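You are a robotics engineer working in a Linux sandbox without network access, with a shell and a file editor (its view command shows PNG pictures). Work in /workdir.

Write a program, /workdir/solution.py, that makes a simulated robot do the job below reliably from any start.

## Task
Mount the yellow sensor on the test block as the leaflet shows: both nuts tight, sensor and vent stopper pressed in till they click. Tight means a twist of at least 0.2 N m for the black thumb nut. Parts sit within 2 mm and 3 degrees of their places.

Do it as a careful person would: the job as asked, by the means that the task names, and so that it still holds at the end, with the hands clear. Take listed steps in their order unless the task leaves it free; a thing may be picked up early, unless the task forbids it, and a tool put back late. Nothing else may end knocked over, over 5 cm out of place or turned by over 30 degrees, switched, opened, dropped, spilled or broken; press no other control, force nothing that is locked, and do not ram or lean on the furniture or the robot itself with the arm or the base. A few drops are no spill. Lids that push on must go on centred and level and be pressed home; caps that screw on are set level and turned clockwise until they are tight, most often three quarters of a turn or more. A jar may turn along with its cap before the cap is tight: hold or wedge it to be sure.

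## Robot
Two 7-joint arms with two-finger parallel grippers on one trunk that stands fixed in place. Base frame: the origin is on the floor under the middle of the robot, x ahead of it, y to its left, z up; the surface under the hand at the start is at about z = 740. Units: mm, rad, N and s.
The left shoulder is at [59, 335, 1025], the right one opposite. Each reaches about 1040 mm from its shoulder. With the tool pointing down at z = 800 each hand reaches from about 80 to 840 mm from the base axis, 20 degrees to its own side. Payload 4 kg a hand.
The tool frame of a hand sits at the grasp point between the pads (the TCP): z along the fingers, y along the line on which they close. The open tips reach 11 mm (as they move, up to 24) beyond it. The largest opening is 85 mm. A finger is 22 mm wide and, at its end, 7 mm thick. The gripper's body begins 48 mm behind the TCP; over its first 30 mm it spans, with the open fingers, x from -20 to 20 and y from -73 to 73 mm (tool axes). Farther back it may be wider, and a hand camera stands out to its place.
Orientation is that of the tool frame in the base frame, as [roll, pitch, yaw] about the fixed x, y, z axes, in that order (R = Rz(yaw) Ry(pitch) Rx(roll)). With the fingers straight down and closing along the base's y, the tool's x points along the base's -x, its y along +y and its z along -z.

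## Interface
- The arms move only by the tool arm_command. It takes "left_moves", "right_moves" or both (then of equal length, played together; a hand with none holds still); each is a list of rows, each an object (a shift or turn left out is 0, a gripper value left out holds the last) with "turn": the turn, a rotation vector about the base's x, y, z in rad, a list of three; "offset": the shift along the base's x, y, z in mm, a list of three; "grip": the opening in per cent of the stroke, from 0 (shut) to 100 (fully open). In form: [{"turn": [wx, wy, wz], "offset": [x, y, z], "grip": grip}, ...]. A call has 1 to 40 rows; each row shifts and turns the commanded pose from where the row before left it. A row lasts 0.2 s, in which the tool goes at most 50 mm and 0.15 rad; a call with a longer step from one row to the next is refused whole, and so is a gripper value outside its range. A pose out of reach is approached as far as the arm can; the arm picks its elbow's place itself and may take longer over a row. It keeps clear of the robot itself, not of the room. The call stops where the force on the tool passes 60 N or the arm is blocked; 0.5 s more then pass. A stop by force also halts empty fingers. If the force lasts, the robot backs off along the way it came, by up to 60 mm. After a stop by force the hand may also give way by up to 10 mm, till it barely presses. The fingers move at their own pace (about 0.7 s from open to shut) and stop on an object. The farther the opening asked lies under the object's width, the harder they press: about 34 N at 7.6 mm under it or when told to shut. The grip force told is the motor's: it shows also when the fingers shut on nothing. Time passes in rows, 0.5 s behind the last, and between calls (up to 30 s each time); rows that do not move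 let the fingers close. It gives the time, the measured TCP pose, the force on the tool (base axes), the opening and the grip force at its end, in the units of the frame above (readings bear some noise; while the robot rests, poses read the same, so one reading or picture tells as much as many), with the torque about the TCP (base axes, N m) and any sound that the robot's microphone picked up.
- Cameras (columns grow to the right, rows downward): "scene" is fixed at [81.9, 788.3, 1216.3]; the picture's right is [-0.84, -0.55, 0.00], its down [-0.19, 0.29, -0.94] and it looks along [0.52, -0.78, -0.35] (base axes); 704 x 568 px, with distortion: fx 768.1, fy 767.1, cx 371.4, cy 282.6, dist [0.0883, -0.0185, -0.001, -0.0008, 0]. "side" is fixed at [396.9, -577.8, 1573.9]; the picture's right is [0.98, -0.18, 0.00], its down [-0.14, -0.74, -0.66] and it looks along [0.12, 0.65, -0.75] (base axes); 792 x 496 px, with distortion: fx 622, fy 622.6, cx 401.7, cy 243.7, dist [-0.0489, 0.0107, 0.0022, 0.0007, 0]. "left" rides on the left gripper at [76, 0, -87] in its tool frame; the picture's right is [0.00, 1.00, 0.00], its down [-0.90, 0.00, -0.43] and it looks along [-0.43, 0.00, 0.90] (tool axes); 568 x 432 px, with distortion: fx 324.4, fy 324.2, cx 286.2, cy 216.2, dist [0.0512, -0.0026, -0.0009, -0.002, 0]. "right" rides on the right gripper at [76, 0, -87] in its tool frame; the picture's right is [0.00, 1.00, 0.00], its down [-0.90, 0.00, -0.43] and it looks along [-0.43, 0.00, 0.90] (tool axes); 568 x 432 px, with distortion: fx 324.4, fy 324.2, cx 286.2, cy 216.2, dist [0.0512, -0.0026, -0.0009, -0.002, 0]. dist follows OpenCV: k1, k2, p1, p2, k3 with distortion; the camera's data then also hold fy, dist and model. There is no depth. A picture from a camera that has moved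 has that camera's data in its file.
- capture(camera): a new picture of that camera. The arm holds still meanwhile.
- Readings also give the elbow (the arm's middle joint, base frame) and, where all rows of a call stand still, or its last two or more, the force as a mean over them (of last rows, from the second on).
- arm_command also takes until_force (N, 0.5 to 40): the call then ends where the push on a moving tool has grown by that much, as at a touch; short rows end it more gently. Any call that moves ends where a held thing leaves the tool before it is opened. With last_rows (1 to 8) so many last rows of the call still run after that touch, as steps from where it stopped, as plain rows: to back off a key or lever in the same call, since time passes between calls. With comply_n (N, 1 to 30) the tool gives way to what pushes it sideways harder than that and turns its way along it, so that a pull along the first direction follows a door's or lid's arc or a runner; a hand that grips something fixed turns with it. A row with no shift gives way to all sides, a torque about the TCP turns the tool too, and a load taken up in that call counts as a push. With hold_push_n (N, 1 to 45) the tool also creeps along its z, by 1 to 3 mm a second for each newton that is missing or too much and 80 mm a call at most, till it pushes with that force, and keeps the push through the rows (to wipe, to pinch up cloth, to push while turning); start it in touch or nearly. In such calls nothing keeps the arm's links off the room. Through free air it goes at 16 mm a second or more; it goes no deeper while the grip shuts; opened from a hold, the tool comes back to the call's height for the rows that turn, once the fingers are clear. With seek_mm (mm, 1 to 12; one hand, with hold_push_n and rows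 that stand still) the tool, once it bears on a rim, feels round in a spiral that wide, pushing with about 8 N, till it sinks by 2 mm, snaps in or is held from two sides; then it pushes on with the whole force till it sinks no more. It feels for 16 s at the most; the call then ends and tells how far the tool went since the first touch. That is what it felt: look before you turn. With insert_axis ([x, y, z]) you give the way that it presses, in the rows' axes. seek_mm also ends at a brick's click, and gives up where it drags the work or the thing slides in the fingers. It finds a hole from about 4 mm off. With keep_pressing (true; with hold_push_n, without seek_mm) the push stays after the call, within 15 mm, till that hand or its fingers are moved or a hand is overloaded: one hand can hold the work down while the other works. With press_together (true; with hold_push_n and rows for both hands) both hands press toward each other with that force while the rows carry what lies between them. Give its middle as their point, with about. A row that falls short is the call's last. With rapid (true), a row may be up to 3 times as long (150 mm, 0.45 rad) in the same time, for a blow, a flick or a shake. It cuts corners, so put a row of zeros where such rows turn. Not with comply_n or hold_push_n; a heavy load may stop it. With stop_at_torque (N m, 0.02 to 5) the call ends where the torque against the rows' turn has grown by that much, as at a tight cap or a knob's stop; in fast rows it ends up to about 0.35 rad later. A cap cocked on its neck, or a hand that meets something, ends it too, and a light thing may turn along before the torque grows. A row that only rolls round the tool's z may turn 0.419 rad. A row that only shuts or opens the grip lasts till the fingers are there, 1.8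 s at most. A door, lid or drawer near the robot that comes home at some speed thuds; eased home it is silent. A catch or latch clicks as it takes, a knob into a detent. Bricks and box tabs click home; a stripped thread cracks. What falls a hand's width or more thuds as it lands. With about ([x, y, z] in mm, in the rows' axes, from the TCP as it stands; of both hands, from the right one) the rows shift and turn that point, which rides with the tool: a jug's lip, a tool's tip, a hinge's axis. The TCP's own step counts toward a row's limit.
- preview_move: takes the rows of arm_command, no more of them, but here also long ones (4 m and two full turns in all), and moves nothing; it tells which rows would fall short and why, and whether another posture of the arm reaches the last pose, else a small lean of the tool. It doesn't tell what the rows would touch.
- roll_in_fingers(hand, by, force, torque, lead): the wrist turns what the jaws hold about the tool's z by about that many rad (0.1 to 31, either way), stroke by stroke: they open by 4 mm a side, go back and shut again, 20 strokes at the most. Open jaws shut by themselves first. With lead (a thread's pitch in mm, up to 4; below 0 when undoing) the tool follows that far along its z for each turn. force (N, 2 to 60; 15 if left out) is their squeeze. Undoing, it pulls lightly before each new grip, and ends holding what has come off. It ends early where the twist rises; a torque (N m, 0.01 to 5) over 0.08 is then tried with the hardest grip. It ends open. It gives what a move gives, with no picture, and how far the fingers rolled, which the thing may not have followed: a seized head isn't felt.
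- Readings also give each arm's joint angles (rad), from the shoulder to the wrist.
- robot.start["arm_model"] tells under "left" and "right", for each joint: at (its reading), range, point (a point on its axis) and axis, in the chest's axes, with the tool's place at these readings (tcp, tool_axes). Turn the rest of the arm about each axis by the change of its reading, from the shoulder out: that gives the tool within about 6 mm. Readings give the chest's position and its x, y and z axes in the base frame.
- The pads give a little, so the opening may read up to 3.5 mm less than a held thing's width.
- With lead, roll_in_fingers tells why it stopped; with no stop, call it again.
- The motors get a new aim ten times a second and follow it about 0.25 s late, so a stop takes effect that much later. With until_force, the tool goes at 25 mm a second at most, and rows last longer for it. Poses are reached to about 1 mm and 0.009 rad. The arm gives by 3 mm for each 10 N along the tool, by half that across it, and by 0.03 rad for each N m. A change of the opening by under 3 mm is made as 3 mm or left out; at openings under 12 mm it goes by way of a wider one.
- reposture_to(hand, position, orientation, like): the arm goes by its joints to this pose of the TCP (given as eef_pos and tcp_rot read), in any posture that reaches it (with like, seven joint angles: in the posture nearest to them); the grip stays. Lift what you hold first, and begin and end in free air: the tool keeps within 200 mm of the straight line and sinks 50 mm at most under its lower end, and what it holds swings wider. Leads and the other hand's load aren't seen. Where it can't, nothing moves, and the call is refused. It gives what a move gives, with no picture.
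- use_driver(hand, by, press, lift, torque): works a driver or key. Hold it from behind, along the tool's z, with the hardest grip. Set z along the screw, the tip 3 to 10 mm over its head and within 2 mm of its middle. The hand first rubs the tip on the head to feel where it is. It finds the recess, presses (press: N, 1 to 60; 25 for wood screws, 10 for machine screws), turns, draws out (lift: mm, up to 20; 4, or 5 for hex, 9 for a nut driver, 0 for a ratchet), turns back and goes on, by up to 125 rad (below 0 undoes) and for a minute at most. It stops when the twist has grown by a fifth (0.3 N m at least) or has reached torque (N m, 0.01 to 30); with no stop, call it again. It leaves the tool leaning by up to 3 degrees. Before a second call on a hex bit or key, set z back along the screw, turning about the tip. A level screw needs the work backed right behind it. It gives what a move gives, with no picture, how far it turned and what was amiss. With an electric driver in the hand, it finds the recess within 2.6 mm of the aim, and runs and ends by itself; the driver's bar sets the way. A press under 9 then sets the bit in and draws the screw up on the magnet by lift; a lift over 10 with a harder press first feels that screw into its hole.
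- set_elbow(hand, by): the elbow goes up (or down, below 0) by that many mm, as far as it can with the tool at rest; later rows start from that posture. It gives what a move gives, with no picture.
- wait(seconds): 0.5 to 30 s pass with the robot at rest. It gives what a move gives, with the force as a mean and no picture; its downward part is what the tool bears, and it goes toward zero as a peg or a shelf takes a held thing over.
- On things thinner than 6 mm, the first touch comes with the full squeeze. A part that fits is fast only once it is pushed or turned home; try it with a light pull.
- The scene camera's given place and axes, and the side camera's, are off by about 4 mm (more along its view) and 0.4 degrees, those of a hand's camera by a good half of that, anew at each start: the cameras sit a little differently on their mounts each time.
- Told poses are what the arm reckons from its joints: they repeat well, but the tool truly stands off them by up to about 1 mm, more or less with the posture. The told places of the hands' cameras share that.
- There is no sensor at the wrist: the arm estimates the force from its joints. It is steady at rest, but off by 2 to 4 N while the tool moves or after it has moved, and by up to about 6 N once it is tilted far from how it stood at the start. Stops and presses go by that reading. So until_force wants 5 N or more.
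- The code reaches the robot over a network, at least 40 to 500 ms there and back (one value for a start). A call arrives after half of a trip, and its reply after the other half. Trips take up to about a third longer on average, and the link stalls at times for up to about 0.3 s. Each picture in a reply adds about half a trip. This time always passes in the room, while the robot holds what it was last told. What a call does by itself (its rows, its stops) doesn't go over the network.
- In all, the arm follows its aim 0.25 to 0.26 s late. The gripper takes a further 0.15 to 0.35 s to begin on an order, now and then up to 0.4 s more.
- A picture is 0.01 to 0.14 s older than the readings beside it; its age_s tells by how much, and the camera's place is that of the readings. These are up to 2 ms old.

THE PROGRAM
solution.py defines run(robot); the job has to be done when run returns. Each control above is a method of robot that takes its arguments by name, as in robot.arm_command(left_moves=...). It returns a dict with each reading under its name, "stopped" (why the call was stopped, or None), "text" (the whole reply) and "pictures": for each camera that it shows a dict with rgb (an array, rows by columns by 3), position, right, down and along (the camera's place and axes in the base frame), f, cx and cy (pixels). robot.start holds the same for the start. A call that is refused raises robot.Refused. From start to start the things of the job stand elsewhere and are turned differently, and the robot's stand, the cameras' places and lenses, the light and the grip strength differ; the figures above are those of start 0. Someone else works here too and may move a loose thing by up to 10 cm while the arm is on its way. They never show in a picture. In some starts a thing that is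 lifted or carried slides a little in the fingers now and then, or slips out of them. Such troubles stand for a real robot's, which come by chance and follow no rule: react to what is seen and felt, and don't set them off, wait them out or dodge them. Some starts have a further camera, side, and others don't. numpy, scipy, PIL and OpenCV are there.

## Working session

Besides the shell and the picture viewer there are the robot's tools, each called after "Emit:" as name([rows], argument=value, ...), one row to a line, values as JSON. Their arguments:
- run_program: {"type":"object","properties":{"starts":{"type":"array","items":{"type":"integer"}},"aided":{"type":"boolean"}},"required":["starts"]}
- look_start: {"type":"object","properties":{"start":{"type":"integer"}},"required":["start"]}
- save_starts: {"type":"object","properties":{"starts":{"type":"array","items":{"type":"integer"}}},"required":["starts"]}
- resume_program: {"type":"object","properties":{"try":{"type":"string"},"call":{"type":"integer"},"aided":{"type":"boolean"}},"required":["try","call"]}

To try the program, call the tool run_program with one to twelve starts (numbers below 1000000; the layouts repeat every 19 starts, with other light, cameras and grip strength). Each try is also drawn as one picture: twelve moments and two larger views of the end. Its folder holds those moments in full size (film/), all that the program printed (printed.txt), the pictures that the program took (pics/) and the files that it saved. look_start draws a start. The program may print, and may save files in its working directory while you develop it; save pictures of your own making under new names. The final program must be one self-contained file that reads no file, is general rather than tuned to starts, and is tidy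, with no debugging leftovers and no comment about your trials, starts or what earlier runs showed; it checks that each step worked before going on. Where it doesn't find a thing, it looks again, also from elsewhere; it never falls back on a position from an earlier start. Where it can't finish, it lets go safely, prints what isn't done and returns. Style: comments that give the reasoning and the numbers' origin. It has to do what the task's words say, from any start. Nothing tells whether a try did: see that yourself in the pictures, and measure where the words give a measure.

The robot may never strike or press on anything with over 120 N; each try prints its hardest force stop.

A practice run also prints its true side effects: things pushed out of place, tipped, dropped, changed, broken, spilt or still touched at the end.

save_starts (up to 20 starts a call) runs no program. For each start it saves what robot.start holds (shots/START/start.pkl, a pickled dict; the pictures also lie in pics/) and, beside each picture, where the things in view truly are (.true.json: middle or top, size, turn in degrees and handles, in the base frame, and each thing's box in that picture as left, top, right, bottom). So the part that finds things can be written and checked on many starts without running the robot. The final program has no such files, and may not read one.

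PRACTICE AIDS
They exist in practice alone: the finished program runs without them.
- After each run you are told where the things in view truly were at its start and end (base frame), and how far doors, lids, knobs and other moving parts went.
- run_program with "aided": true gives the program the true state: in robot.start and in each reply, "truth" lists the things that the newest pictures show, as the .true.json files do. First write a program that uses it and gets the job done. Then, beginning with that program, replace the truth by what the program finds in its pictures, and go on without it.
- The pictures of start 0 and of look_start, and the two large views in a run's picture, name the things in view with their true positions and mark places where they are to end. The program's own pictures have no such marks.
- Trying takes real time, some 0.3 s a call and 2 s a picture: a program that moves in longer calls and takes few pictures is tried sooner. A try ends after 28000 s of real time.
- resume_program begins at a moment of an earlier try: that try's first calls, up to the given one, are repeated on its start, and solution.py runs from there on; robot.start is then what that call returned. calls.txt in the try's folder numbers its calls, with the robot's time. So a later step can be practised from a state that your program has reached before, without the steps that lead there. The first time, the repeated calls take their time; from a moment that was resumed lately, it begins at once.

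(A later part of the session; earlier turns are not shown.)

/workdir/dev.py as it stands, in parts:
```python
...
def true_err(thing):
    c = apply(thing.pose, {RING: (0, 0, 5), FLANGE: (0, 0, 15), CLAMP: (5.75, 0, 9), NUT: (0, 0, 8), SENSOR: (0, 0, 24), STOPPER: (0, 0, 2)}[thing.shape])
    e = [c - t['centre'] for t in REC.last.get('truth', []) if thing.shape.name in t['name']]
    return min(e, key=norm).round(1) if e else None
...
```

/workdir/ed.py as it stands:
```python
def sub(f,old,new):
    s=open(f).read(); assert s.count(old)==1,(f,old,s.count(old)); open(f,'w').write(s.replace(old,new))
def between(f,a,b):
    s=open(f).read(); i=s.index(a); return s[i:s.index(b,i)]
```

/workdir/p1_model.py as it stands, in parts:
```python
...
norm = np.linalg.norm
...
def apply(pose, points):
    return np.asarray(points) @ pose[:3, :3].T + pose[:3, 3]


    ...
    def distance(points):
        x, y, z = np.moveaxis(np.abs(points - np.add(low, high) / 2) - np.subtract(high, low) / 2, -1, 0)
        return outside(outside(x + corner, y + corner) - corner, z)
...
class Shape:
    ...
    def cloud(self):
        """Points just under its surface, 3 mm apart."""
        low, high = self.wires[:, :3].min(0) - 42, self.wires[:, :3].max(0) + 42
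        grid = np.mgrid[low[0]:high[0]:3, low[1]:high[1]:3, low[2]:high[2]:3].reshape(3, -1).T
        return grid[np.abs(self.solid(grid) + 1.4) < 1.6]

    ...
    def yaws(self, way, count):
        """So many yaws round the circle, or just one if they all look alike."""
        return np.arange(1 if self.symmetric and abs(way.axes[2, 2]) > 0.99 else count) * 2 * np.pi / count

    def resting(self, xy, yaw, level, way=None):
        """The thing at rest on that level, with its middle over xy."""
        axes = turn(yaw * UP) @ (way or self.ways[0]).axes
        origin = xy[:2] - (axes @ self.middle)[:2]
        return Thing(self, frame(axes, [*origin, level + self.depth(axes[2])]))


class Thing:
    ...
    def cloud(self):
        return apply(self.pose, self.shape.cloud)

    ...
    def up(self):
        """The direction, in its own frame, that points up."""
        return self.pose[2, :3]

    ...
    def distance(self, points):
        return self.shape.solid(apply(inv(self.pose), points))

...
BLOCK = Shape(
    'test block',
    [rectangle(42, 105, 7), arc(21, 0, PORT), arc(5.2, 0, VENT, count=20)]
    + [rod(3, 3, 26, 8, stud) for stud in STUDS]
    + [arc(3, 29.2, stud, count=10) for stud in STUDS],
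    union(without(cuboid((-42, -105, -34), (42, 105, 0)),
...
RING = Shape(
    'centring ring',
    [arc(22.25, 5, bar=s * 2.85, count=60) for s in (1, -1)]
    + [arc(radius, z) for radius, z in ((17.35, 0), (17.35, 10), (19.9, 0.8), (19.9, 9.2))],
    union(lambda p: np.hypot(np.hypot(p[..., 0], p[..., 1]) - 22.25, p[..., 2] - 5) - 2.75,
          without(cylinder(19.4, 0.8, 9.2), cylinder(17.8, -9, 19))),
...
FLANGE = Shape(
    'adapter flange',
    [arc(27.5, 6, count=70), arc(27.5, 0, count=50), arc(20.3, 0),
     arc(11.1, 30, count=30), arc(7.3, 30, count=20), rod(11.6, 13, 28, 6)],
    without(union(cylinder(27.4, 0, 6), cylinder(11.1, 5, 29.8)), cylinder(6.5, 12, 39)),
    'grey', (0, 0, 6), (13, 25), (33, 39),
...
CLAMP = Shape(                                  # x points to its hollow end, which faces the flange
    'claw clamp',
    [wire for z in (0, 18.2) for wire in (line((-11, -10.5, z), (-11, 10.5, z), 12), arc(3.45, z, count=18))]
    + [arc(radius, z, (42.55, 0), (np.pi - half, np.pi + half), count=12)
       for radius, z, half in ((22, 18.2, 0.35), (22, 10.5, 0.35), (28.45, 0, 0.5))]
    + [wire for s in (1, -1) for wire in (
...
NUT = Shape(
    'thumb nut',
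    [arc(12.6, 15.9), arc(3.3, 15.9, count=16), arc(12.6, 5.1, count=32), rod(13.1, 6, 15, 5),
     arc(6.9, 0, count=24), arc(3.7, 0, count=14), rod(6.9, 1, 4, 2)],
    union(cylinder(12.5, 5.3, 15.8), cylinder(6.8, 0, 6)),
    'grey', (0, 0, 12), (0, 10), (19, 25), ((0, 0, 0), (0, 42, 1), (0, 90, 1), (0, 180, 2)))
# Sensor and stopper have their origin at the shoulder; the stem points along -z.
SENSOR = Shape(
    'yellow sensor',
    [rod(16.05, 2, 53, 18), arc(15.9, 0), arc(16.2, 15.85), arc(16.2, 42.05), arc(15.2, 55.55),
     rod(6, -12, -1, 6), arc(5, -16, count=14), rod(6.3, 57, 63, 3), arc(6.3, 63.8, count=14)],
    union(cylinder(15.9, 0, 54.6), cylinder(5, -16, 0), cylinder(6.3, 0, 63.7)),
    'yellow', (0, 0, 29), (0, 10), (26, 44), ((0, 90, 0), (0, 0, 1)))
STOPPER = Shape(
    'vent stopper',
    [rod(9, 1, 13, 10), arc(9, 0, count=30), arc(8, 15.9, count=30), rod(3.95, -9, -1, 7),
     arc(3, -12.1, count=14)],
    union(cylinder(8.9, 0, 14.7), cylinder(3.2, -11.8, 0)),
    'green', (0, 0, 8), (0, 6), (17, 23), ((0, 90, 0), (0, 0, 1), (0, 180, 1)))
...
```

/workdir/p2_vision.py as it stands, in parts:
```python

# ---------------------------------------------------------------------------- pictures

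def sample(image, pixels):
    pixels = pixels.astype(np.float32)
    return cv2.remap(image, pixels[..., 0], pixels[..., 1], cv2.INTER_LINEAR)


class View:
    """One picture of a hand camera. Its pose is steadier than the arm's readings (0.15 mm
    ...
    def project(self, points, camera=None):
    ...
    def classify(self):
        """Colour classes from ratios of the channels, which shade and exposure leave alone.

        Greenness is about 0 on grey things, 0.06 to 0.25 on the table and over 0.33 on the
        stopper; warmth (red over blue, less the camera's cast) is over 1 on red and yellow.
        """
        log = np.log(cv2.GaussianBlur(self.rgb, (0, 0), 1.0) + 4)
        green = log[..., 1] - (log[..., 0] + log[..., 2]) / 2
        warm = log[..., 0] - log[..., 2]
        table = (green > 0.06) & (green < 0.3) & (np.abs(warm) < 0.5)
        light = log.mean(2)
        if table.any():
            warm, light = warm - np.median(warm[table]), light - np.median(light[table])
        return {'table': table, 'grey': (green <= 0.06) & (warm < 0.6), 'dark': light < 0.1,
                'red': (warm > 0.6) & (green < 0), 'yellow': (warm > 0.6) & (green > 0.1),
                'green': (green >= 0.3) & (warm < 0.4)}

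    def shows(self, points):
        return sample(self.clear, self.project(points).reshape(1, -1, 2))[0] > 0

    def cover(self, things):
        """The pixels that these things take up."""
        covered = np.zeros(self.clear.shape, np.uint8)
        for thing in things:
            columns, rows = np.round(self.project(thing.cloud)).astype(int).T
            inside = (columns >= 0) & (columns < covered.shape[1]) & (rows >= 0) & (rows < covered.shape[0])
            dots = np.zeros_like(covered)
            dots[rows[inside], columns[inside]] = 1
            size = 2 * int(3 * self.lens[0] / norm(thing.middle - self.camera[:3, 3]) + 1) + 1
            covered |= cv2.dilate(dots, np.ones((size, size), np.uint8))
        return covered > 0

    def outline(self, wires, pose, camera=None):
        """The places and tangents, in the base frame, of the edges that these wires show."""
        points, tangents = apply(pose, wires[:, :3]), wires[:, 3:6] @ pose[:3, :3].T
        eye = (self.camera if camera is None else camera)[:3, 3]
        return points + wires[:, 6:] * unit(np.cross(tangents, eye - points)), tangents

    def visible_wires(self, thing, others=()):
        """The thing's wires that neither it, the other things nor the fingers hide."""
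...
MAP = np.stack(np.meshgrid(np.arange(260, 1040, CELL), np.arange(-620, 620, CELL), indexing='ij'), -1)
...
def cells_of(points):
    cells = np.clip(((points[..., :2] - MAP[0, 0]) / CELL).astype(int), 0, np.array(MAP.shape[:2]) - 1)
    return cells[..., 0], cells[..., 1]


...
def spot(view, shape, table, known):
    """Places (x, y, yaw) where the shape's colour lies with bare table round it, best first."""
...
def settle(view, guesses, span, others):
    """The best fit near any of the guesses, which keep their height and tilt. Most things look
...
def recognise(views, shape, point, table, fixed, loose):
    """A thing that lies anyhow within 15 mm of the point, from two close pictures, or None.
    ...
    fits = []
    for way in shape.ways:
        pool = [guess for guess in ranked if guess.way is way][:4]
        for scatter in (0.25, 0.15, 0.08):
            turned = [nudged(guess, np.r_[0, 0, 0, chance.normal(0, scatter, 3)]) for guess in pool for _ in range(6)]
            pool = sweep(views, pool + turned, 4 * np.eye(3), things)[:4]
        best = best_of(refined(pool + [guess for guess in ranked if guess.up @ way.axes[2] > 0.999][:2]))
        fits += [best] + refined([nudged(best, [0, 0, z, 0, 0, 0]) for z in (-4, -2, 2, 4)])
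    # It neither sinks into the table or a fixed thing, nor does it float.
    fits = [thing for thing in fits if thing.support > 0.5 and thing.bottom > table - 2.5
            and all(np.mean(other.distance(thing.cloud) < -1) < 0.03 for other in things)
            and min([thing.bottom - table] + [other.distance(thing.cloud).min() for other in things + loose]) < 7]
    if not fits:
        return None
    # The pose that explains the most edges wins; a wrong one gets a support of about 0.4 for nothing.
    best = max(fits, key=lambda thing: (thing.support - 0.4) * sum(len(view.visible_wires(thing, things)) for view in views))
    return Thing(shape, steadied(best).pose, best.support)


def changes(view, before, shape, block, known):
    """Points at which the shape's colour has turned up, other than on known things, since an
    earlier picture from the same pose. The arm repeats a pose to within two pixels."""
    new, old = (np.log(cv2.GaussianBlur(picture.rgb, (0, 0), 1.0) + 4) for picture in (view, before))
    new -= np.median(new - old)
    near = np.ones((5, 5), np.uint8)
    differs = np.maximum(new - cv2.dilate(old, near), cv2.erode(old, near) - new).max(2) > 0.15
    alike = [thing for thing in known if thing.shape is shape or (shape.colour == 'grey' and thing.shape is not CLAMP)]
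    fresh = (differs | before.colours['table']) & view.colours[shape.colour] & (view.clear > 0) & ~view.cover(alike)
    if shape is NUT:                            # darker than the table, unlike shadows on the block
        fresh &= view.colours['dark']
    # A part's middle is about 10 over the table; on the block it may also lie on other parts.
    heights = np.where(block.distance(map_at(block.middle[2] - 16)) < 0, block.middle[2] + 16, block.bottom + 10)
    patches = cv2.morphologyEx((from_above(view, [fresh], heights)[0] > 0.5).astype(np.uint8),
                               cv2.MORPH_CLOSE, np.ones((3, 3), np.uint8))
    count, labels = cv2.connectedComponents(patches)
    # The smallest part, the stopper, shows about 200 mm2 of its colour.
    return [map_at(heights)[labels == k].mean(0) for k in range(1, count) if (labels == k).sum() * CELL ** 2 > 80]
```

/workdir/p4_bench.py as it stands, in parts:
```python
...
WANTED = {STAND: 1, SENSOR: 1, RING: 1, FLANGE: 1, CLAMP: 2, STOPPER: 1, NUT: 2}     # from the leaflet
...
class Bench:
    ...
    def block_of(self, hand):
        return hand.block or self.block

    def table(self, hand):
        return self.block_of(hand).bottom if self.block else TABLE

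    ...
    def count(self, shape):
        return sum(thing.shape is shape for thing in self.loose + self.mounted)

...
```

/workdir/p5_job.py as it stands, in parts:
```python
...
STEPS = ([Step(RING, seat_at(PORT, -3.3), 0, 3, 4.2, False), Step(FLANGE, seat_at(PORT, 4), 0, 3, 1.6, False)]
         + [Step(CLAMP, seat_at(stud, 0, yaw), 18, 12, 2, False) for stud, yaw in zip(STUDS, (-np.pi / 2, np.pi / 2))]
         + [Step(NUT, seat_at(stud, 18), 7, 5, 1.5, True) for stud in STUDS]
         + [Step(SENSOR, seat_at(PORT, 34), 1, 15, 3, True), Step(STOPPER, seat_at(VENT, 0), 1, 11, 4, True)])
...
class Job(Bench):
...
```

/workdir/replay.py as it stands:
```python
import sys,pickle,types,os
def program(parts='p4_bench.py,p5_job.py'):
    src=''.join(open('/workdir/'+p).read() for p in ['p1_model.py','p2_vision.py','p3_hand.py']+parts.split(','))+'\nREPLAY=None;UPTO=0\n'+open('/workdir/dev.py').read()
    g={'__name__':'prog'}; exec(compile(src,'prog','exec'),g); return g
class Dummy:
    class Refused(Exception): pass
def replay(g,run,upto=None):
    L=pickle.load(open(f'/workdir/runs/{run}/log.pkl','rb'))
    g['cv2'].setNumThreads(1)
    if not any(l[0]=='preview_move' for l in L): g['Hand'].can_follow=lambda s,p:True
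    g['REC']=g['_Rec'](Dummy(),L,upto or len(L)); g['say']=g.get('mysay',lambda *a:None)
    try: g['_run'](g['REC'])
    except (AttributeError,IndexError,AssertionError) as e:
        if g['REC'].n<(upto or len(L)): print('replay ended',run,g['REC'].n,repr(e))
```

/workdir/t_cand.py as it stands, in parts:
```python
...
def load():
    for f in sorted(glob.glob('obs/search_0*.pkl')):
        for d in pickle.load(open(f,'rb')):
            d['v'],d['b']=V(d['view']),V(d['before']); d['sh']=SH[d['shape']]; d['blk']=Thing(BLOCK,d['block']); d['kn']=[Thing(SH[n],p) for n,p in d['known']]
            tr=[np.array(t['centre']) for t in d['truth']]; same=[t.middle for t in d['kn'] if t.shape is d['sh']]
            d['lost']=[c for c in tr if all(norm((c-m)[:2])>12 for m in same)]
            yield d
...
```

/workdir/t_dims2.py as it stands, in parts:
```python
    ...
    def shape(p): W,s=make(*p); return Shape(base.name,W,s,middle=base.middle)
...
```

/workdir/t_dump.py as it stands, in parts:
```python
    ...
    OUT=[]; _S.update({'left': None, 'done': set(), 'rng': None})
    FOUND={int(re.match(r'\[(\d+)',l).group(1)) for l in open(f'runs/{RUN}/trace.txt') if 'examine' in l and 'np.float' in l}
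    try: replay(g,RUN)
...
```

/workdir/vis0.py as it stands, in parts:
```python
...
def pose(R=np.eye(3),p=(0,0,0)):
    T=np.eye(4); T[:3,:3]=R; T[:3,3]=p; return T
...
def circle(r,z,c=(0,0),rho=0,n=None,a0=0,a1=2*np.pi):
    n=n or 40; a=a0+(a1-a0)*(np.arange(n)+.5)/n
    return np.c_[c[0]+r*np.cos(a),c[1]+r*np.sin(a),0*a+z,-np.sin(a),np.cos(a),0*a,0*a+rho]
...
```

```bash
cd /workdir; cat > t_ex2.py <<'E'
# dataset of examine events from logs: t_ex2.py OUT RUN...
from replay import *
import numpy as np,re,cv2
g=program(); globals().update({k:v for k,v in g.items() if not k.startswith('__')})
SH={s.name:s for s in (RING,FLANGE,CLAMP,NUT,SENSOR,STOPPER)}
class Done(Exception): pass
J={}
def mc(self): J['job']=self; raise Done
Job.map_clutter=mc
OUT=[]
for RUN in sys.argv[2:]:
    J.clear()
    try: replay(g,RUN)
    except Done: pass
    except Exception as e: print(RUN,repr(e))
    if not J: continue
    job=J['job']; L=g['REC'].replay; seen=set()
    for l in open(f'runs/{RUN}/trace.txt'):
        m=re.match(r'\[(\d+)\]\s+examine (\w+ \w+) \[([^\]]*)\] (\S+)',l)
        if not m: continue
        n,sh,place=int(m[1]),SH[m[2]],np.array(m[3].split(),float)
        key=(sh.name,*(place[:2]//15))
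        if key in seen: continue
        seen.add(key)
        caps=[k for k in range(n+1) if L[k][0]=='capture'][-2:]; side=L[caps[0]][1]['camera']; hand=[h for h in job.hands if h.side==side][0]
        tr=next(L[k][2]['truth'] for k in range(n,0,-1) if 'truth' in L[k][2]); blk=job.block_of(hand)
        fixed=[blk]+[Thing(s.shape,blk.pose@s.seat) for s in STEPS if any(s.shape.name in t['name'] and norm((np.array(t['centre'])-apply(blk.pose@s.seat,(0,0,0)))[:2])<8 and t['tilt']<3 and abs(t['centre'][2]-{RING:776,FLANGE:793,CLAMP:783,NUT:800,SENSOR:832,STOPPER:776}[s.shape])<2 for t in tr)]
        pics=[(L[k][2]['pictures'][side],85,hand.mount_error) for k in caps]
        views=[View(dict(p,rgb=cv2.imdecode(p['rgb'],1)),o,e) for p,o,e in pics]
        t=recognise(views,sh,place,blk.bottom,fixed,[])
        if t:
            g['REC'].last={'truth':tr}; e=true_err(t)
            OUT.append(dict(run=RUN,n=n,shape=sh.name,pics=pics,pose=t.pose,support=t.support,err=99 if e is None else norm(e),fixed=[(f.shape.name,f.pose) for f in fixed]))
    print(RUN,len(OUT),flush=True); pickle.dump(OUT,open(sys.argv[1],'wb'))
E
(python3 t_ex2.py obs/ex_a.pkl 041_start3{1,2,3,4,5,6} 032_start{19,20,21} > v/d0.txt 2>&1 & python3 t_ex2.py obs/ex_b.pkl 039_start3{1,2,3,5,6} 032_start{22,23,24} 030_start25 > v/d1.txt 2>&1; wait); cat v/d0.txt v/d1.txt
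```

```text
Still running in the background as job /tmp/bash_jobs.1000/1cede4f31ce5 (pid 8968).
```

```bash
cd /workdir; cat v/d0.txt v/d1.txt; ps aux --sort=-%cpu | head -3 | cut -c1-200
```

```text
041_start31 7
041_start32 13
041_start33 17
041_start34 21
041_start35 30
041_start36 39
032_start19 45
032_start20 49
032_start21 51
039_start31 8
039_start32 15
039_start33 23
039_start35 31
039_start36 39
USER       PID %CPU %MEM    VSZ   RSS TTY      STAT START   TIME COMMAND
```

```bash
cd /workdir; cat > t_ex3.py <<'E'
from replay import *
import numpy as np,cv2
g=program(); globals().update({k:v for k,v in g.items() if not k.startswith('__')})
SH={s.name:s for s in (RING,FLANGE,CLAMP,NUT,SENSOR,STOPPER,BLOCK)}
R={}
for f in ('obs/ex_a.pkl','obs/ex_b.pkl'):
  for d in pickle.load(open(f,'rb')):
    views=[View(dict(p,rgb=cv2.imdecode(p['rgb'],1)),o,e) for p,o,e in d['pics']]; sh=SH[d['shape']]; t=Thing(sh,d['pose'])
    out=[]
    for v in views:
        P=t.cloud[v.shows(t.cloud)]
        if not len(P): out.append('-'); continue
        px=v.project(P)[None]; m=v.colours[sh.colour]
        s=sample(m.astype(np.float32),px).mean()
        out.append('%.2f'%s+('/%.2f'%sample((m&v.colours['dark']).astype(np.float32),px).mean() if sh is NUT else ''))
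    R.setdefault((d['shape'],bool(d['err']<5)),[]).append(f"{d['support']:.2f}:"+','.join(out)+('' if d['err']<5 else f"(e{d['err']:.0f} {d['run'][1:3]}_{d['run'][-2:]}:{d['n']})"))
for k in sorted(R): print(k,'  '.join(R[k]))
E
python3 t_ex3.py
```

```text
('adapter flange', False) 0.58:0.68,0.74(e75 41_36:113)
('adapter flange', True) 0.79:0.99,1.00  0.87:0.97,0.99  0.83:0.99,0.98  0.83:0.99,0.99  0.75:1.00,0.99  0.71:0.99,0.98  0.83:0.99,0.99  0.80:0.99,0.99  0.85:0.97,0.99  0.85:0.99,0.99  0.52:0.59,0.30  0.53:0.77,0.17  0.52:0.76,0.18  0.52:0.54,0.06  0.54:0.63,0.06  0.54:0.63,0.06  0.57:0.61,0.07  0.74:0.99,0.97  0.79:0.99,0.99
('centring ring', True) 0.70:0.91,0.96  0.71:0.91,0.92  0.72:0.90,0.90  0.71:0.92,0.90  0.71:0.89,0.95  0.74:0.94,0.95  0.74:0.91,0.97  0.73:0.83,0.80  0.71:0.95,0.94  0.69:0.91,0.96  0.72:0.88,0.93  0.72:0.92,0.89  0.71:0.94,0.91  0.72:0.94,0.93
('claw clamp', False) 0.59:0.00,0.00(e60 39_31:128)
('claw clamp', True) 0.81:0.86,0.91  0.89:0.97,0.94  0.88:0.94,0.89  0.90:0.95,0.95  0.84:0.92,0.91  0.83:0.87,0.90  0.89:0.95,0.96  0.89:0.98,0.94  0.85:0.81,0.79  0.77:0.90,0.86  0.77:0.93,0.95  0.76:0.89,0.94  0.89:0.90,0.92  0.87:0.95,0.94  0.90:0.95,0.95
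('thumb nut', False) 0.58:0.75/0.75,1.00/0.00(e354 41_33:300)  0.58:0.91/0.91,0.97/0.36(e161 39_31:311)  0.52:0.17/0.12,0.17/0.00(e186 39_31:311)  0.60:1.00/0.00,1.00/0.00(e68 39_33:223)  0.60:1.00/0.00,1.00/0.00(e68 39_33:223)  0.52:0.97/0.77,0.67/0.64(e73 39_33:242)
('thumb nut', True) 0.70:0.96/0.96,0.99/0.99  0.64:0.89/0.89,0.75/0.75  0.65:0.89/0.89,0.75/0.75  0.71:0.90/0.90,0.91/0.91  0.70:0.99/0.99,0.97/0.96  0.80:0.91/0.91,0.85/0.85  0.75:0.98/0.98,0.99/0.97  0.70:0.95/0.95,0.97/0.97  0.57:0.58/0.58,0.63/0.63  0.57:0.58/0.58,0.63/0.63  0.80:0.82/0.82,0.84/0.84  0.68:0.82/0.82,0.85/0.85  0.71:0.54/0.54,0.54/0.54  0.83:0.84/0.84,0.83/0.83  0.77:0.75/0.75,0.65/0.65  0.87:0.89/0.89,0.92/0.92  0.86:0.99/0.99,0.97/0.96  0.69:0.98/0.97,0.99/0.99  0.70:0.96/0.96,0.99/0.99  0.72:0.92/0.92,1.00/0.98  0.67:0.79/0.79,0.90/0.90  0.73:0.83/0.83,0.93/0.93  0.61:0.63/0.63,0.67/0.67  0.72:0.91/0.91,0.89/0.89  0.64:0.68/0.68,0.76/0.76  0.84:0.86/0.86,0.82/0.82  0.82:0.84/0.84,0.82/0.82
('vent stopper', True) 0.65:0.91,0.77  0.64:0.91,0.77  0.74:0.93,0.79  0.69:0.76,0.91
('yellow sensor', True) 0.72:0.42,0.40  0.72:0.42,0.42  0.75:0.37,0.41
```

```bash
cd /workdir; cat > t_ex4.py <<'E'
from replay import *
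import numpy as np,cv2
g=program(); globals().update({k:v for k,v in g.items() if not k.startswith('__')})
SH={s.name:s for s in (RING,FLANGE,CLAMP,NUT,SENSOR,STOPPER,BLOCK)}
rows=[]
for f in ('obs/ex_a.pkl','obs/ex_b.pkl'):
  for d in pickle.load(open(f,'rb')):
    if d['support']<0.61 and (d['shape']=='adapter flange' or (d['run'],d['n'])==('039_start33',242)):
        views=[View(dict(p,rgb=cv2.imdecode(p['rgb'],1)),o,e) for p,o,e in d['pics']]; t=Thing(SH[d['shape']],d['pose']); r=[]
        for v in views:
            im=cv2.resize(np.clip(v.rgb[...,::-1]*1.3,0,255).astype(np.uint8),None,fx=2,fy=2)
            for p in v.project(v.outline(v.visible_wires(t),t.pose)[0]): cv2.circle(im,tuple((2*p).round().astype(int).tolist()),1,(0,0,255),-1)
            c=(2*v.project(t.middle)).astype(int).clip(140,700); r.append(cv2.resize(im[c[1]-140:c[1]+140,c[0]-140:c[0]+140],(280,280)))
        rows.append(np.vstack(r)); print(d['run'],d['n'],d['support'],d['err'],np.degrees(np.arccos(t.up[2])))
cv2.imwrite('v/a.png',np.hstack([rows[k] for k in (0,1,2,3,-1)]))
E
python3 t_ex4.py
```

```text
041_start36 113 0.5847049879590278 75.0089994600648 93.12924640698671
039_start33 242 0.5243595970378924 72.81407830907428 64.40569306815631
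039_start35 83 0.51595521120322 1.1789826122551597 123.99999985288574
039_start35 93 0.5323397544150428 1.004987562112089 123.99999998198605
039_start35 93 0.5225104000470825 1.1832159566199232 124.0000000052203
039_start35 173 0.5195450181948863 1.4966629547095767 124.00002400174708
039_start35 184 0.5396949431355096 2.3173260452512934 124.00001667868041
039_start35 195 0.5352743256044391 1.6792855623746665 124.00000569414503
039_start35 224 0.5687139283708137 1.4594519519326423 124.00000721905923
```

View /workdir/v/a.png

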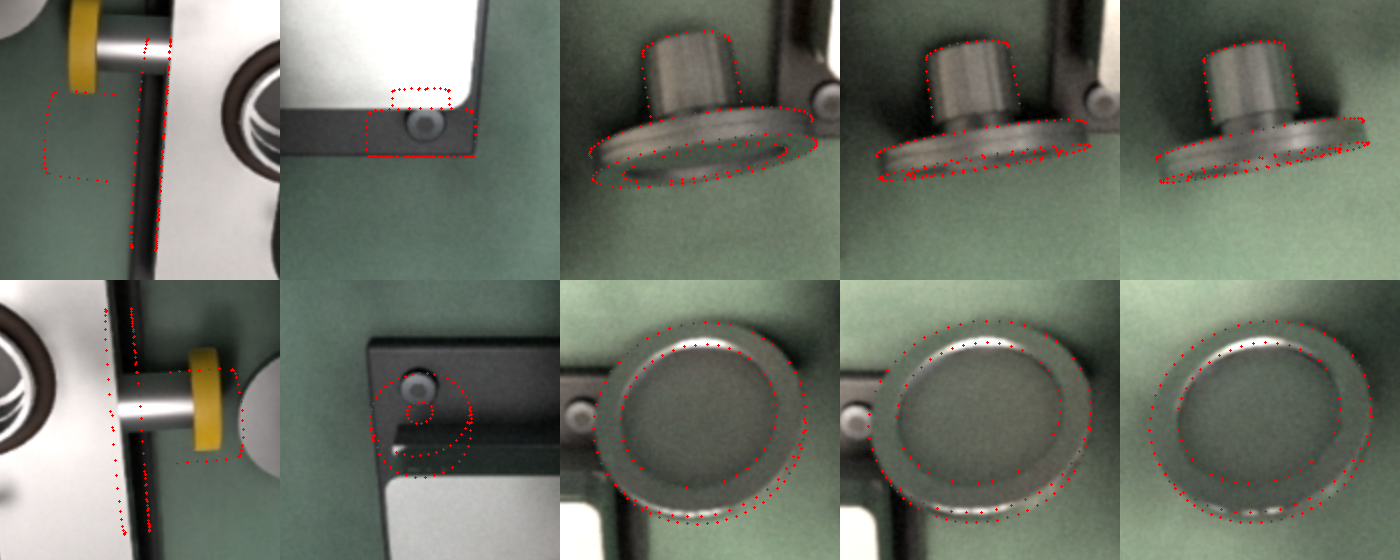

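```bash
cd /workdir; kill -- -$(cat /tmp/bash_jobs.1000/1cede4f31ce5/pid) 2>/dev/null; python3 - <<'E'
from ed import *
f='p2_vision.py'
sub(f,"""        return {'table': table, 'grey': (green <= 0.06) & (warm < 0.6), 'dark': light < 0.1,
""","""        grey = (green <= 0.06) & (warm < 0.6)
        return {'table': table, 'grey': grey, 'black': grey & (light < 0.1),
""")
sub(f,'''    if shape is NUT:                            # darker than the table, unlike shadows on the block
        fresh &= view.colours['dark']
''','')
sub(f,"""        stopper; warmth (red over blue, less the camera's cast) is over 1 on red and yellow.
""","""        stopper; warmth (red over blue, less the camera's cast) is over 1 on red and yellow.
        The nuts are darker than the table; the block is lighter even in the shade.
""")
sub(f,"""    alike = [thing for thing in known if thing.shape is shape or (shape.colour == 'grey' and thing.shape is not CLAMP)]
""","""    alike = [thing for thing in known
             if thing.shape is shape or (shape.colour in ('grey', 'black') and thing.shape is not CLAMP)]
""")
sub(f,'''    def cover(self, things):''','''    def shows_colour(self, thing):
        """Whether a fair share of the thing has its colour: even the sensor is over a third yellow.
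        Bare steel can't be told so, as it may mirror the table."""
        cloud = thing.cloud[self.shows(thing.cloud)]
        return thing.shape.colour == 'grey' or len(cloud) == 0 \\
            or sample(self.colours[thing.shape.colour].astype(np.float32), self.project(cloud)[None]).mean() > 0.2

    def cover(self, things):''')
sub(f,'''    # It neither sinks into the table or a fixed thing, nor does it float.
    fits = [thing for thing in fits if thing.support > 0.5 and thing.bottom > table - 2.5
''','''    # It has its colour, it neither sinks into the table or a fixed thing, nor does it float.
    fits = [thing for thing in fits if thing.support > 0.5 and all(view.shows_colour(thing) for view in views)
            and thing.bottom > table - 2.5
''')
sub('p1_model.py',"""    'grey', (0, 0, 12), (0, 10), (19, 25),""","""    'black', (0, 0, 12), (0, 10), (19, 25),""")
f='p4_bench.py'
sub(f,'''        return any(thing.distance(point) < 30 for thing in [self.block] + self.loose) \\
            or (self.bare[norm(MAP - point[:2], axis=-1) < 60].mean() > 0.45 and not self.leaflet[cells_of(point)])''',
'''        gaps = norm(MAP - point[:2], axis=-1)
        return any(thing.distance(point) < 30 for thing in [self.block] + self.loose) \\
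            or (self.bare[gaps < 60].mean() > 0.45 and not self.leaflet[gaps < 12].any())''')
E
cat > t_surv.py <<'E'
from replay import *
import numpy as np
g=program(); globals().update({k:v for k,v in g.items() if not k.startswith('__')})
class Done(Exception): pass
def mc(self):
    print(RUN[1:3]+'_'+RUN[9:],' '.join(f"{t.shape.name.split()[1][:3]}{t.support:.2f}" for t in self.loose),[s.name for s in WANTED if self.count(s)<WANTED[s]],flush=True); raise Done
Job.map_clutter=mc
for RUN in sys.argv[1:]:
    try: replay(g,RUN)
    except Done: pass
E
(python3 t_surv.py 041_start3{1,2,3,4,5,6} 030_start25 > v/d0.txt 2>&1 & python3 t_surv.py 032_start{19,20,21,22,23,24} 030_start30 > v/d1.txt 2>&1; wait); cat v/d0.txt v/d1.txt
```

```text
41_31 sen0.65 rin0.79 fla0.74 sta0.89 cla0.80 sto0.69 nut0.66 nut0.60 cla0.95 []
41_32 sen0.81 sta0.97 fla0.85 rin0.82 sto0.73 nut0.84 cla0.93 cla0.95 nut0.67 []
41_33 sen0.83 sta0.97 rin0.78 fla0.76 sto0.61 cla0.91 cla0.91 nut0.75 nut0.79 []
41_34 sen0.79 rin0.86 sta0.94 fla0.81 sto0.69 nut0.83 nut0.83 cla0.90 cla0.92 []
41_35 sen0.73 rin0.76 sta0.87 fla0.84 nut0.74 cla0.81 cla0.92 nut0.70 ['vent stopper']
41_36 rin0.88 cla0.94 sto0.67 sta0.96 fla0.75 sen0.75 nut0.78 cla0.98 nut0.73 []
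30_25 fla0.75 sta0.95 sen0.71 rin0.83 cla0.90 sto0.67 nut0.86 cla0.91 nut0.85 []
32_19 sta0.99 fla0.82 sen0.75 rin0.77 sto0.60 cla0.86 cla0.93 nut0.89 nut0.91 []
32_20 sen0.68 rin0.86 sto0.70 sta0.95 fla0.77 cla0.92 nut0.79 cla0.90 nut0.83 []
32_21 sen0.78 sto0.59 sta0.95 rin0.83 fla0.81 cla0.81 cla0.86 nut0.78 nut0.89 []
32_22 sta0.98 sen0.80 rin0.84 sto0.78 fla0.85 cla0.93 nut0.79 cla0.86 nut0.72 []
32_23 sen0.79 sta0.97 rin0.77 fla0.82 cla0.94 sto0.60 cla0.98 nut0.91 nut0.87 []
32_24 sen0.76 sto0.64 sta0.92 rin0.79 fla0.74 cla0.75 cla0.89 nut0.66 nut0.73 []
30_30 fla0.68 sto0.88 sta0.91 rin0.71 nut0.76 sen0.62 cla0.90 nut0.82 cla0.81 []
```

```bash
cd /workdir; grep -n "stopper" runs/041_start35/trace.txt | sed 's/np.float64//; s/array//' | cut -c1-200; cat > t_green.py <<'E'
from replay import *
import numpy as np,glob,cv2
g=program(); globals().update({k:v for k,v in g.items() if not k.startswith('__')})
done=set()
for d in sorted(glob.glob('runs/0[234]*_start*/log.pkl'))[::-1]:
    st=d.split('start')[1][:-8]
    if d<'runs/027' or st in done: continue
    try: L=pickle.load(open(d,'rb'))
    except Exception: continue
    caps=[k for k in range(len(L)) if L[k][0]=='capture'][:6]
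    if len(caps)<6: continue
    T=[t for l in L[:60] for t in l[2].get('truth',[]) if 'stopper' in t['name']]
    if not T: continue
    done.add(st); t=T[0]; yaw=np.radians(t['yaw']); c=np.array(t['centre'])+6*np.array([np.cos(yaw),np.sin(yaw),0]); o=[]
    for k in caps:
        p=list(L[k][2]['pictures'].values())[0]; v=View(dict(p,rgb=cv2.imdecode(p['rgb'],1)),85,np.eye(4))
        if not v.shows(c[None])[0]: continue
        log=np.log(cv2.GaussianBlur(v.rgb,(0,0),1.0)+4); gr=log[...,1]-(log[...,0]+log[...,2])/2; u=v.project(c).round().astype(int)
        w=gr[max(u[1]-14,0):u[1]+15,max(u[0]-14,0):u[0]+15]
        s=[q for q in spot(v,STOPPER,740,[]) if norm(np.array(q[:2])-c[:2])<15]
        sup=settle(v,[STOPPER.resting(np.array(s[0][:2]),a,740) for a in STOPPER.yaws(STOPPER.ways[0],36)],7,()).support if s else 0
        o.append('%.2f/%.2f/%.2f s%.2f'%(np.sort(w.ravel())[-80],np.median(gr[v.colours['table']]),np.percentile(gr[(gr>0.06)&(v.clear>0)],99),sup))
    print(st,' | '.join(o),flush=True)
E
python3 t_green.py
```

```text
3:[48] survey [] ['vent stopper']
4:[57]   examine vent stopper [515.11 171.   750.  ] (0.64, (90.0), ([-0.7,  0.1,  0.9])) (518,174,749 y-113 t91)
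5:[57]   examine vent stopper [521.32 150.88 775.  ] (0.64, (90.0), ([-0.7,  0.1,  0.9])) (518,174,749 y-113 t91)
64:[288]   refit vent stopper 0.53 [ 7.53 -2.44 -0.  ]
102:[427]   refit vent stopper 0.57 [-7.18  3.5   0.58]
103:[427] vent stopper right 7.76 [515.43 169.61 750.29] 0.57 err [0.2 0.9 1.3] w 28 lean [23. 23.] stage (([410., 120.]), 0)
106:[443]   refit vent stopper 0.68 [ 4.22  2.93 -0.  ]
107:[443] vent stopper right 1.42 [414.22 122.93 750.29] 0.68 err [-0.6  0.8  1.3] w 17.8 lean [30. 60.] stage None
36 0.69/0.13/0.18 s0.68 | 0.66/0.13/0.18 s0.62 | 0.61/0.13/0.19 s0.53
35 0.59/0.15/0.24 s0.51 | 0.61/0.15/0.19 s0.41
34 0.75/0.15/0.31 s0.69 | 0.59/0.15/0.20 s0.60 | 0.76/0.14/0.18 s0.78
33 0.70/0.15/0.20 s0.61 | 0.58/0.15/0.21 s0.57
32 0.73/0.15/0.20 s0.68 | 0.69/0.13/0.18 s0.64
31 0.68/0.13/0.18 s0.68 | 0.72/0.14/0.18 s0.84 | 0.63/0.14/0.18 s0.64
29 0.70/0.13/0.18 s0.64 | 0.59/0.13/0.20 s0.65
28 0.59/0.13/0.17 s0.65 | 0.60/0.13/0.17 s0.55
27 0.72/0.15/0.19 s0.60 | 0.66/0.15/0.20 s0.70
22 0.74/0.15/0.22 s0.78 | 0.70/0.14/0.20 s0.87
21 0.77/0.17/0.21 s0.57 | 0.66/0.17/0.21 s0.66 | 0.70/0.17/0.21 s0.48
24 0.78/0.18/0.31 s0.66 | 0.69/0.18/0.22 s0.66 | 0.61/0.18/0.22 s0.68
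23 0.66/0.15/0.22 s0.56
20 0.69/0.13/0.18 s0.67 | 0.48/0.14/0.18 s0.48 | 0.37/0.14/0.18 s0.49
19 0.62/0.13/0.23 s0.61 | 0.61/0.13/0.17 s0.61
30 0.74/0.14/0.18 s0.89 | 0.60/0.14/0.18 s0.56 | 0.51/0.14/0.34 s0.61
26 0.79/0.16/0.28 s0.71 | 0.81/0.15/0.20 s0.80 | 0.75/0.15/0.34 s0.67
25 0.72/0.17/0.22 s0.67 | 0.70/0.16/0.21 s0.66
3 0.72/0.15/0.22 s0.78 | 0.68/0.14/0.20 s0.88
2 0.72/0.14/0.17 s0.50 | 0.62/0.14/0.18 s0.67 | 0.64/0.13/0.18 s0.50
18 0.70/0.16/0.21 s0.64 | 0.67/0.13/0.17 s0.55 | 0.66/0.13/0.33 s0.78
17 0.70/0.15/0.19 s0.57 | 0.70/0.15/0.20 s0.64 | 0.62/0.15/0.20 s0.62
16 0.62/0.14/0.22 s0.50 | 0.63/0.14/0.19 s0.49
15 0.76/0.16/0.31 s0.68 | 0.61/0.16/0.21 s0.60 | 0.78/0.16/0.20 s0.73
14 0.71/0.17/0.21 s0.65 | 0.60/0.17/0.22 s0.59
13 0.69/0.15/0.20 s0.71 | 0.68/0.15/0.19 s0.62
12 0.68/0.12/0.16 s0.67 | 0.74/0.13/0.17 s0.75 | 0.61/0.13/0.17 s0.59
1 0.65/0.14/0.18 s0.67 | 0.47/0.14/0.18 s0.47 | 0.33/0.14/0.18 s0.49
9 0.67/0.14/0.19 s0.69 | 0.62/0.14/0.18 s0.51
8 0.71/0.17/0.21 s0.54 | 0.62/0.17/0.24 s0.64
5 0.75/0.15/0.23 s0.62 | 0.65/0.15/0.19 s0.63 | 0.59/0.15/0.19 s0.73
10 0.73/0.17/0.22 s0.65 | 0.65/0.17/0.23 s0.66
0 0.63/0.15/0.25 s0.56 | 0.64/0.15/0.19 s0.47
```

```bash
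cd /workdir; python3 - <<'E'
from replay import *
import numpy as np,cv2
g=program(); globals().update({k:v for k,v in g.items() if not k.startswith('__')})
ims=[]
for run,ns in (('041_start35',(57,288,427,443)),):
  L=pickle.load(open(f'runs/{run}/log.pkl','rb'))
  for n in ns:
    k=max(k for k in range(n+1) if L[k][0]=='capture'); p=list(L[k][2]['pictures'].values())[0]; v=View(dict(p,rgb=cv2.imdecode(p['rgb'],1)),85,np.eye(4))
    t=[t for j in range(k+3,0,-1) for t in L[j][2].get('truth',[]) if 'stopper' in t['name']][0]; print(t)
    u=v.project(np.array(t['centre'])).astype(int).clip(45,None); im=cv2.resize(np.clip(v.rgb[u[1]-45:u[1]+45,u[0]-45:u[0]+45,::-1]*1.3,0,255).astype(np.uint8),(300,300),interpolation=cv2.INTER_CUBIC)
    m=cv2.resize(v.colours['green'][u[1]-45:u[1]+45,u[0]-45:u[0]+45].astype(np.uint8)*255,(300,300),interpolation=0)
    ims.append(np.vstack([im,np.dstack([m]*3)]))
cv2.imwrite('v/a.png',np.hstack(ims))
E
grep -h "vent stopper \(left\|right\)" runs/0[234]*/trace.txt | sed 's/.*\] \(0\.[0-9]*\) err \(\[[^]]*\]\).*/\1 \2/' | tr -s ' ' | tr '\n' ';'; echo; grep -h "refit vent" runs/0[234]*/trace.txt | cut -c1-70
```

```text
{'name': 'vent stopper', 'centre': [518.0, 174.0, 749.0], 'size': [18.0, 18.0, 28.0], 'yaw': -113.0, 'tilt': 91, 'foot_top_z': [740.0, 758.0]}
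{'name': 'vent stopper', 'centre': [518.0, 174.0, 749.0], 'size': [18.0, 18.0, 28.0], 'yaw': -113.0, 'tilt': 91, 'foot_top_z': [740.0, 758.0]}
{'name': 'vent stopper', 'centre': [518.0, 174.0, 749.0], 'size': [18.0, 18.0, 28.0], 'yaw': -113.0, 'tilt': 91, 'foot_top_z': [740.0, 758.0]}
{'name': 'vent stopper', 'centre': [418.0, 117.0, 749.0], 'size': [18.0, 18.0, 28.0], 'yaw': 87.0, 'tilt': 91, 'foot_top_z': [740.0, 758.0]}
[132] vent stopper left 3.93 [641.73 154.01 749.62] 0.74 stage [410. 0.] [617.83 0.98 -0.56];[145] vent stopper right 1.72 [410.86 -5.71 749.6 ] 0.62 stage None [462.86 0.74 0.81];[147] vent stopper right 4.17 [453.79 352.53 749.69] 0.63 stage None [717.82 1.2 -1.75];[269] vent stopper left 6.3 [760.95 174.71 749.88] 0.62 stage [470. 280.] [692. 1.13 2.63];[282] vent stopper right 1.69 [468.64 279.74 749.88] 0.68 stage None [656.62 0.92 1.63];0.77 [0.4 2.6 0.5];0.66 [0. 1.1 0.9];0.61 [1.3 0. 1.1];0.84 [-1.3 -2.3 0.3];0.63 [ 0.8 -0.2 0.6];0.68 [ 0. -0.7 0.5];0.75 [ 1.5 -0.2 0.7];0.8 [-0.8 1.5 0.6];0.64 [-0.7 -0.4 0.5];0.73 [0.6 0.8 0.8];0.66 [-0.2 1.5 0.8];0.61 [ 0.3 -0.2 0.6];0.83 [-0.5 -1.1 0.7];0.78 [-0.5 -1.1 0.7];0.59 [-0.3 -1.2 0.7];0.7 [-0.2 -0.6 0.3];0.77 [1. 0.4 0.8];0.68 [0.3 0.6 0.4];0.65 [ 0.2 -0.4 0.4];0.66 [0.5 0.6 0.2];0.54 [-0.5 0.5 1.2];0.69 [-0.9 0.3 0.4];0.61 [-1.2 -0.2 0.9];0.62 [-0.9 -0.1 0.4];0.67 [-0.1 -0.5 0.8];0.7 [1. 0.1 0.8];0.54 [-1.5 -0.1 0.4];0.65 [-0.6 -0.2 0.7];0.74 [-0.3 -0.7 0.9];0.56 [-0.2 0. 0.9];0.63 [ 0.7 -0.9 0.2];0.6 [-1.2 -0.5 0.9];0.67 [-0.4 1.1 0.3];0.67 [-0.7 1.1 0.3];0.84 [-1.3 0.2 1. ];0.68 [-0.5 0.1 0.9];0.66 [-0.5 -0.6 1. ];0.8 [0.8 0.5 0.9];0.75 [1.5 0.2 0.9];0.67 [ 0.7 -0.4 0.9];0.79 [ 0.2 -1.2 1.1];0.52 [-0.7 -1.5 1.1];0.79 [-0.5 -1.1 1. ];0.54 [0.4 0. 1.1];0.55 [-0.2 -0. 0.6];0.66 [-0.8 0.6 0.6];0.67 [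 0.1 -0.4 0.7];0.67 [ 0.6 -0.5 0.7];0.8 [0.9 0.5 0.5];0.74 [1.1 0.5 0.5];0.6 [-0.5 0.4 0.5];0.71 [-0.2 0.5 0.4];0.61 [-0.4 0.6 0.4];0.59 [ 0.6 -1.3 0.9];0.64 [1.6 0.6 1.1];0.8 [-0.5 0.7 0.8];0.7 [-0.3 -0.1 1.1];0.68 [0. 0.6 0.5];0.64 [ 0.6 -0. 0.5];0.57 [0.2 0.9 1.3];0.68 [-0.6 0.8 1.3];0.65 [1.5 0.8 1. ];
[132]   refit vent stopper 0.74 [ 4.12 -1.81  0.01]
[145]   refit vent stopper 0.62 [ 0.86 -5.71  0.6 ]
[50]   refit vent stopper 0.68 [-4.07 -5.33 -0.  ]
[98]   refit vent stopper 0.47 [0.96 4.36 0.01]
[105]   refit vent stopper 0.73 [-1.7   6.2  -0.01]
[109]   refit vent stopper 0.65 [-5.88 -4.11  0.  ]
[238]   refit vent stopper 0.39 [-2.7   2.2   0.01]
[269]   refit vent stopper 0.31 [1.87 1.53 0.  ]
[195]   refit vent stopper 0.66 [0.01 2.87 0.46]
[212]   refit vent stopper 0.63 [ 3.75 -0.05  0.3 ]
[366]   refit vent stopper 0.75 [2.53 0.74 0.21]
[231]   refit vent stopper 0.64 [ 2.17 -3.56 -0.1 ]
[192]   refit vent stopper 0.73 [-0.04  4.02 -0.01]
[204]   refit vent stopper 0.66 [ 2.99  2.45 -0.01]
[214]   refit vent stopper 0.61 [-3.23  2.17 -0.  ]
[222]   refit vent stopper 0.65 [ 1.43 -3.41 -0.01]
[167]   refit vent stopper 0.73 [ 3.37 -5.34 -0.62]
[215]   refit vent stopper 0.54 [-3.45  4.95  0.62]
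[215]   refit vent stopper 0.61 [-2.89  0.43  0.52]
[243]   refit vent stopper 0.7 [-2.99 -0.72 -0.  ]
[212]   refit vent stopper 0.54 [-2.36  3.14 -0.01]
[247]   refit vent stopper 0.63 [ 0.34 -2.65 -0.18]
[283]   refit vent stopper 0.76 [-3.11  2.65 -0.  ]
[51]   refit vent stopper 0.54 [ 0.64 -0.41  0.01]
[276]   refit vent stopper 0.67 [-5.39  2.78 -0.01]
[283]   refit vent stopper 0.52 [ 2.4  -1.74 -0.01]
[317]   refit vent stopper 0.54 [ 0.44  0.44 -0.01]
[300]   refit vent stopper 0.55 [ 0.41 -0.18 -0.01]
[402]   refit vent stopper 0.74 [-2.8  -0.46 -0.01]
[438]   refit vent stopper 0.6 [-3.41  2.37 -0.01]
[101]   refit vent stopper 0.54 [ 0.03 -0.38 -0.01]
[427]   refit vent stopper 0.64 [ 1.81 -2.98 -0.01]
[288]   refit vent stopper 0.53 [ 7.53 -2.44 -0.  ]
[427]   refit vent stopper 0.57 [-7.18  3.5   0.58]
[443]   refit vent stopper 0.68 [ 4.22  2.93 -0.  ]
```

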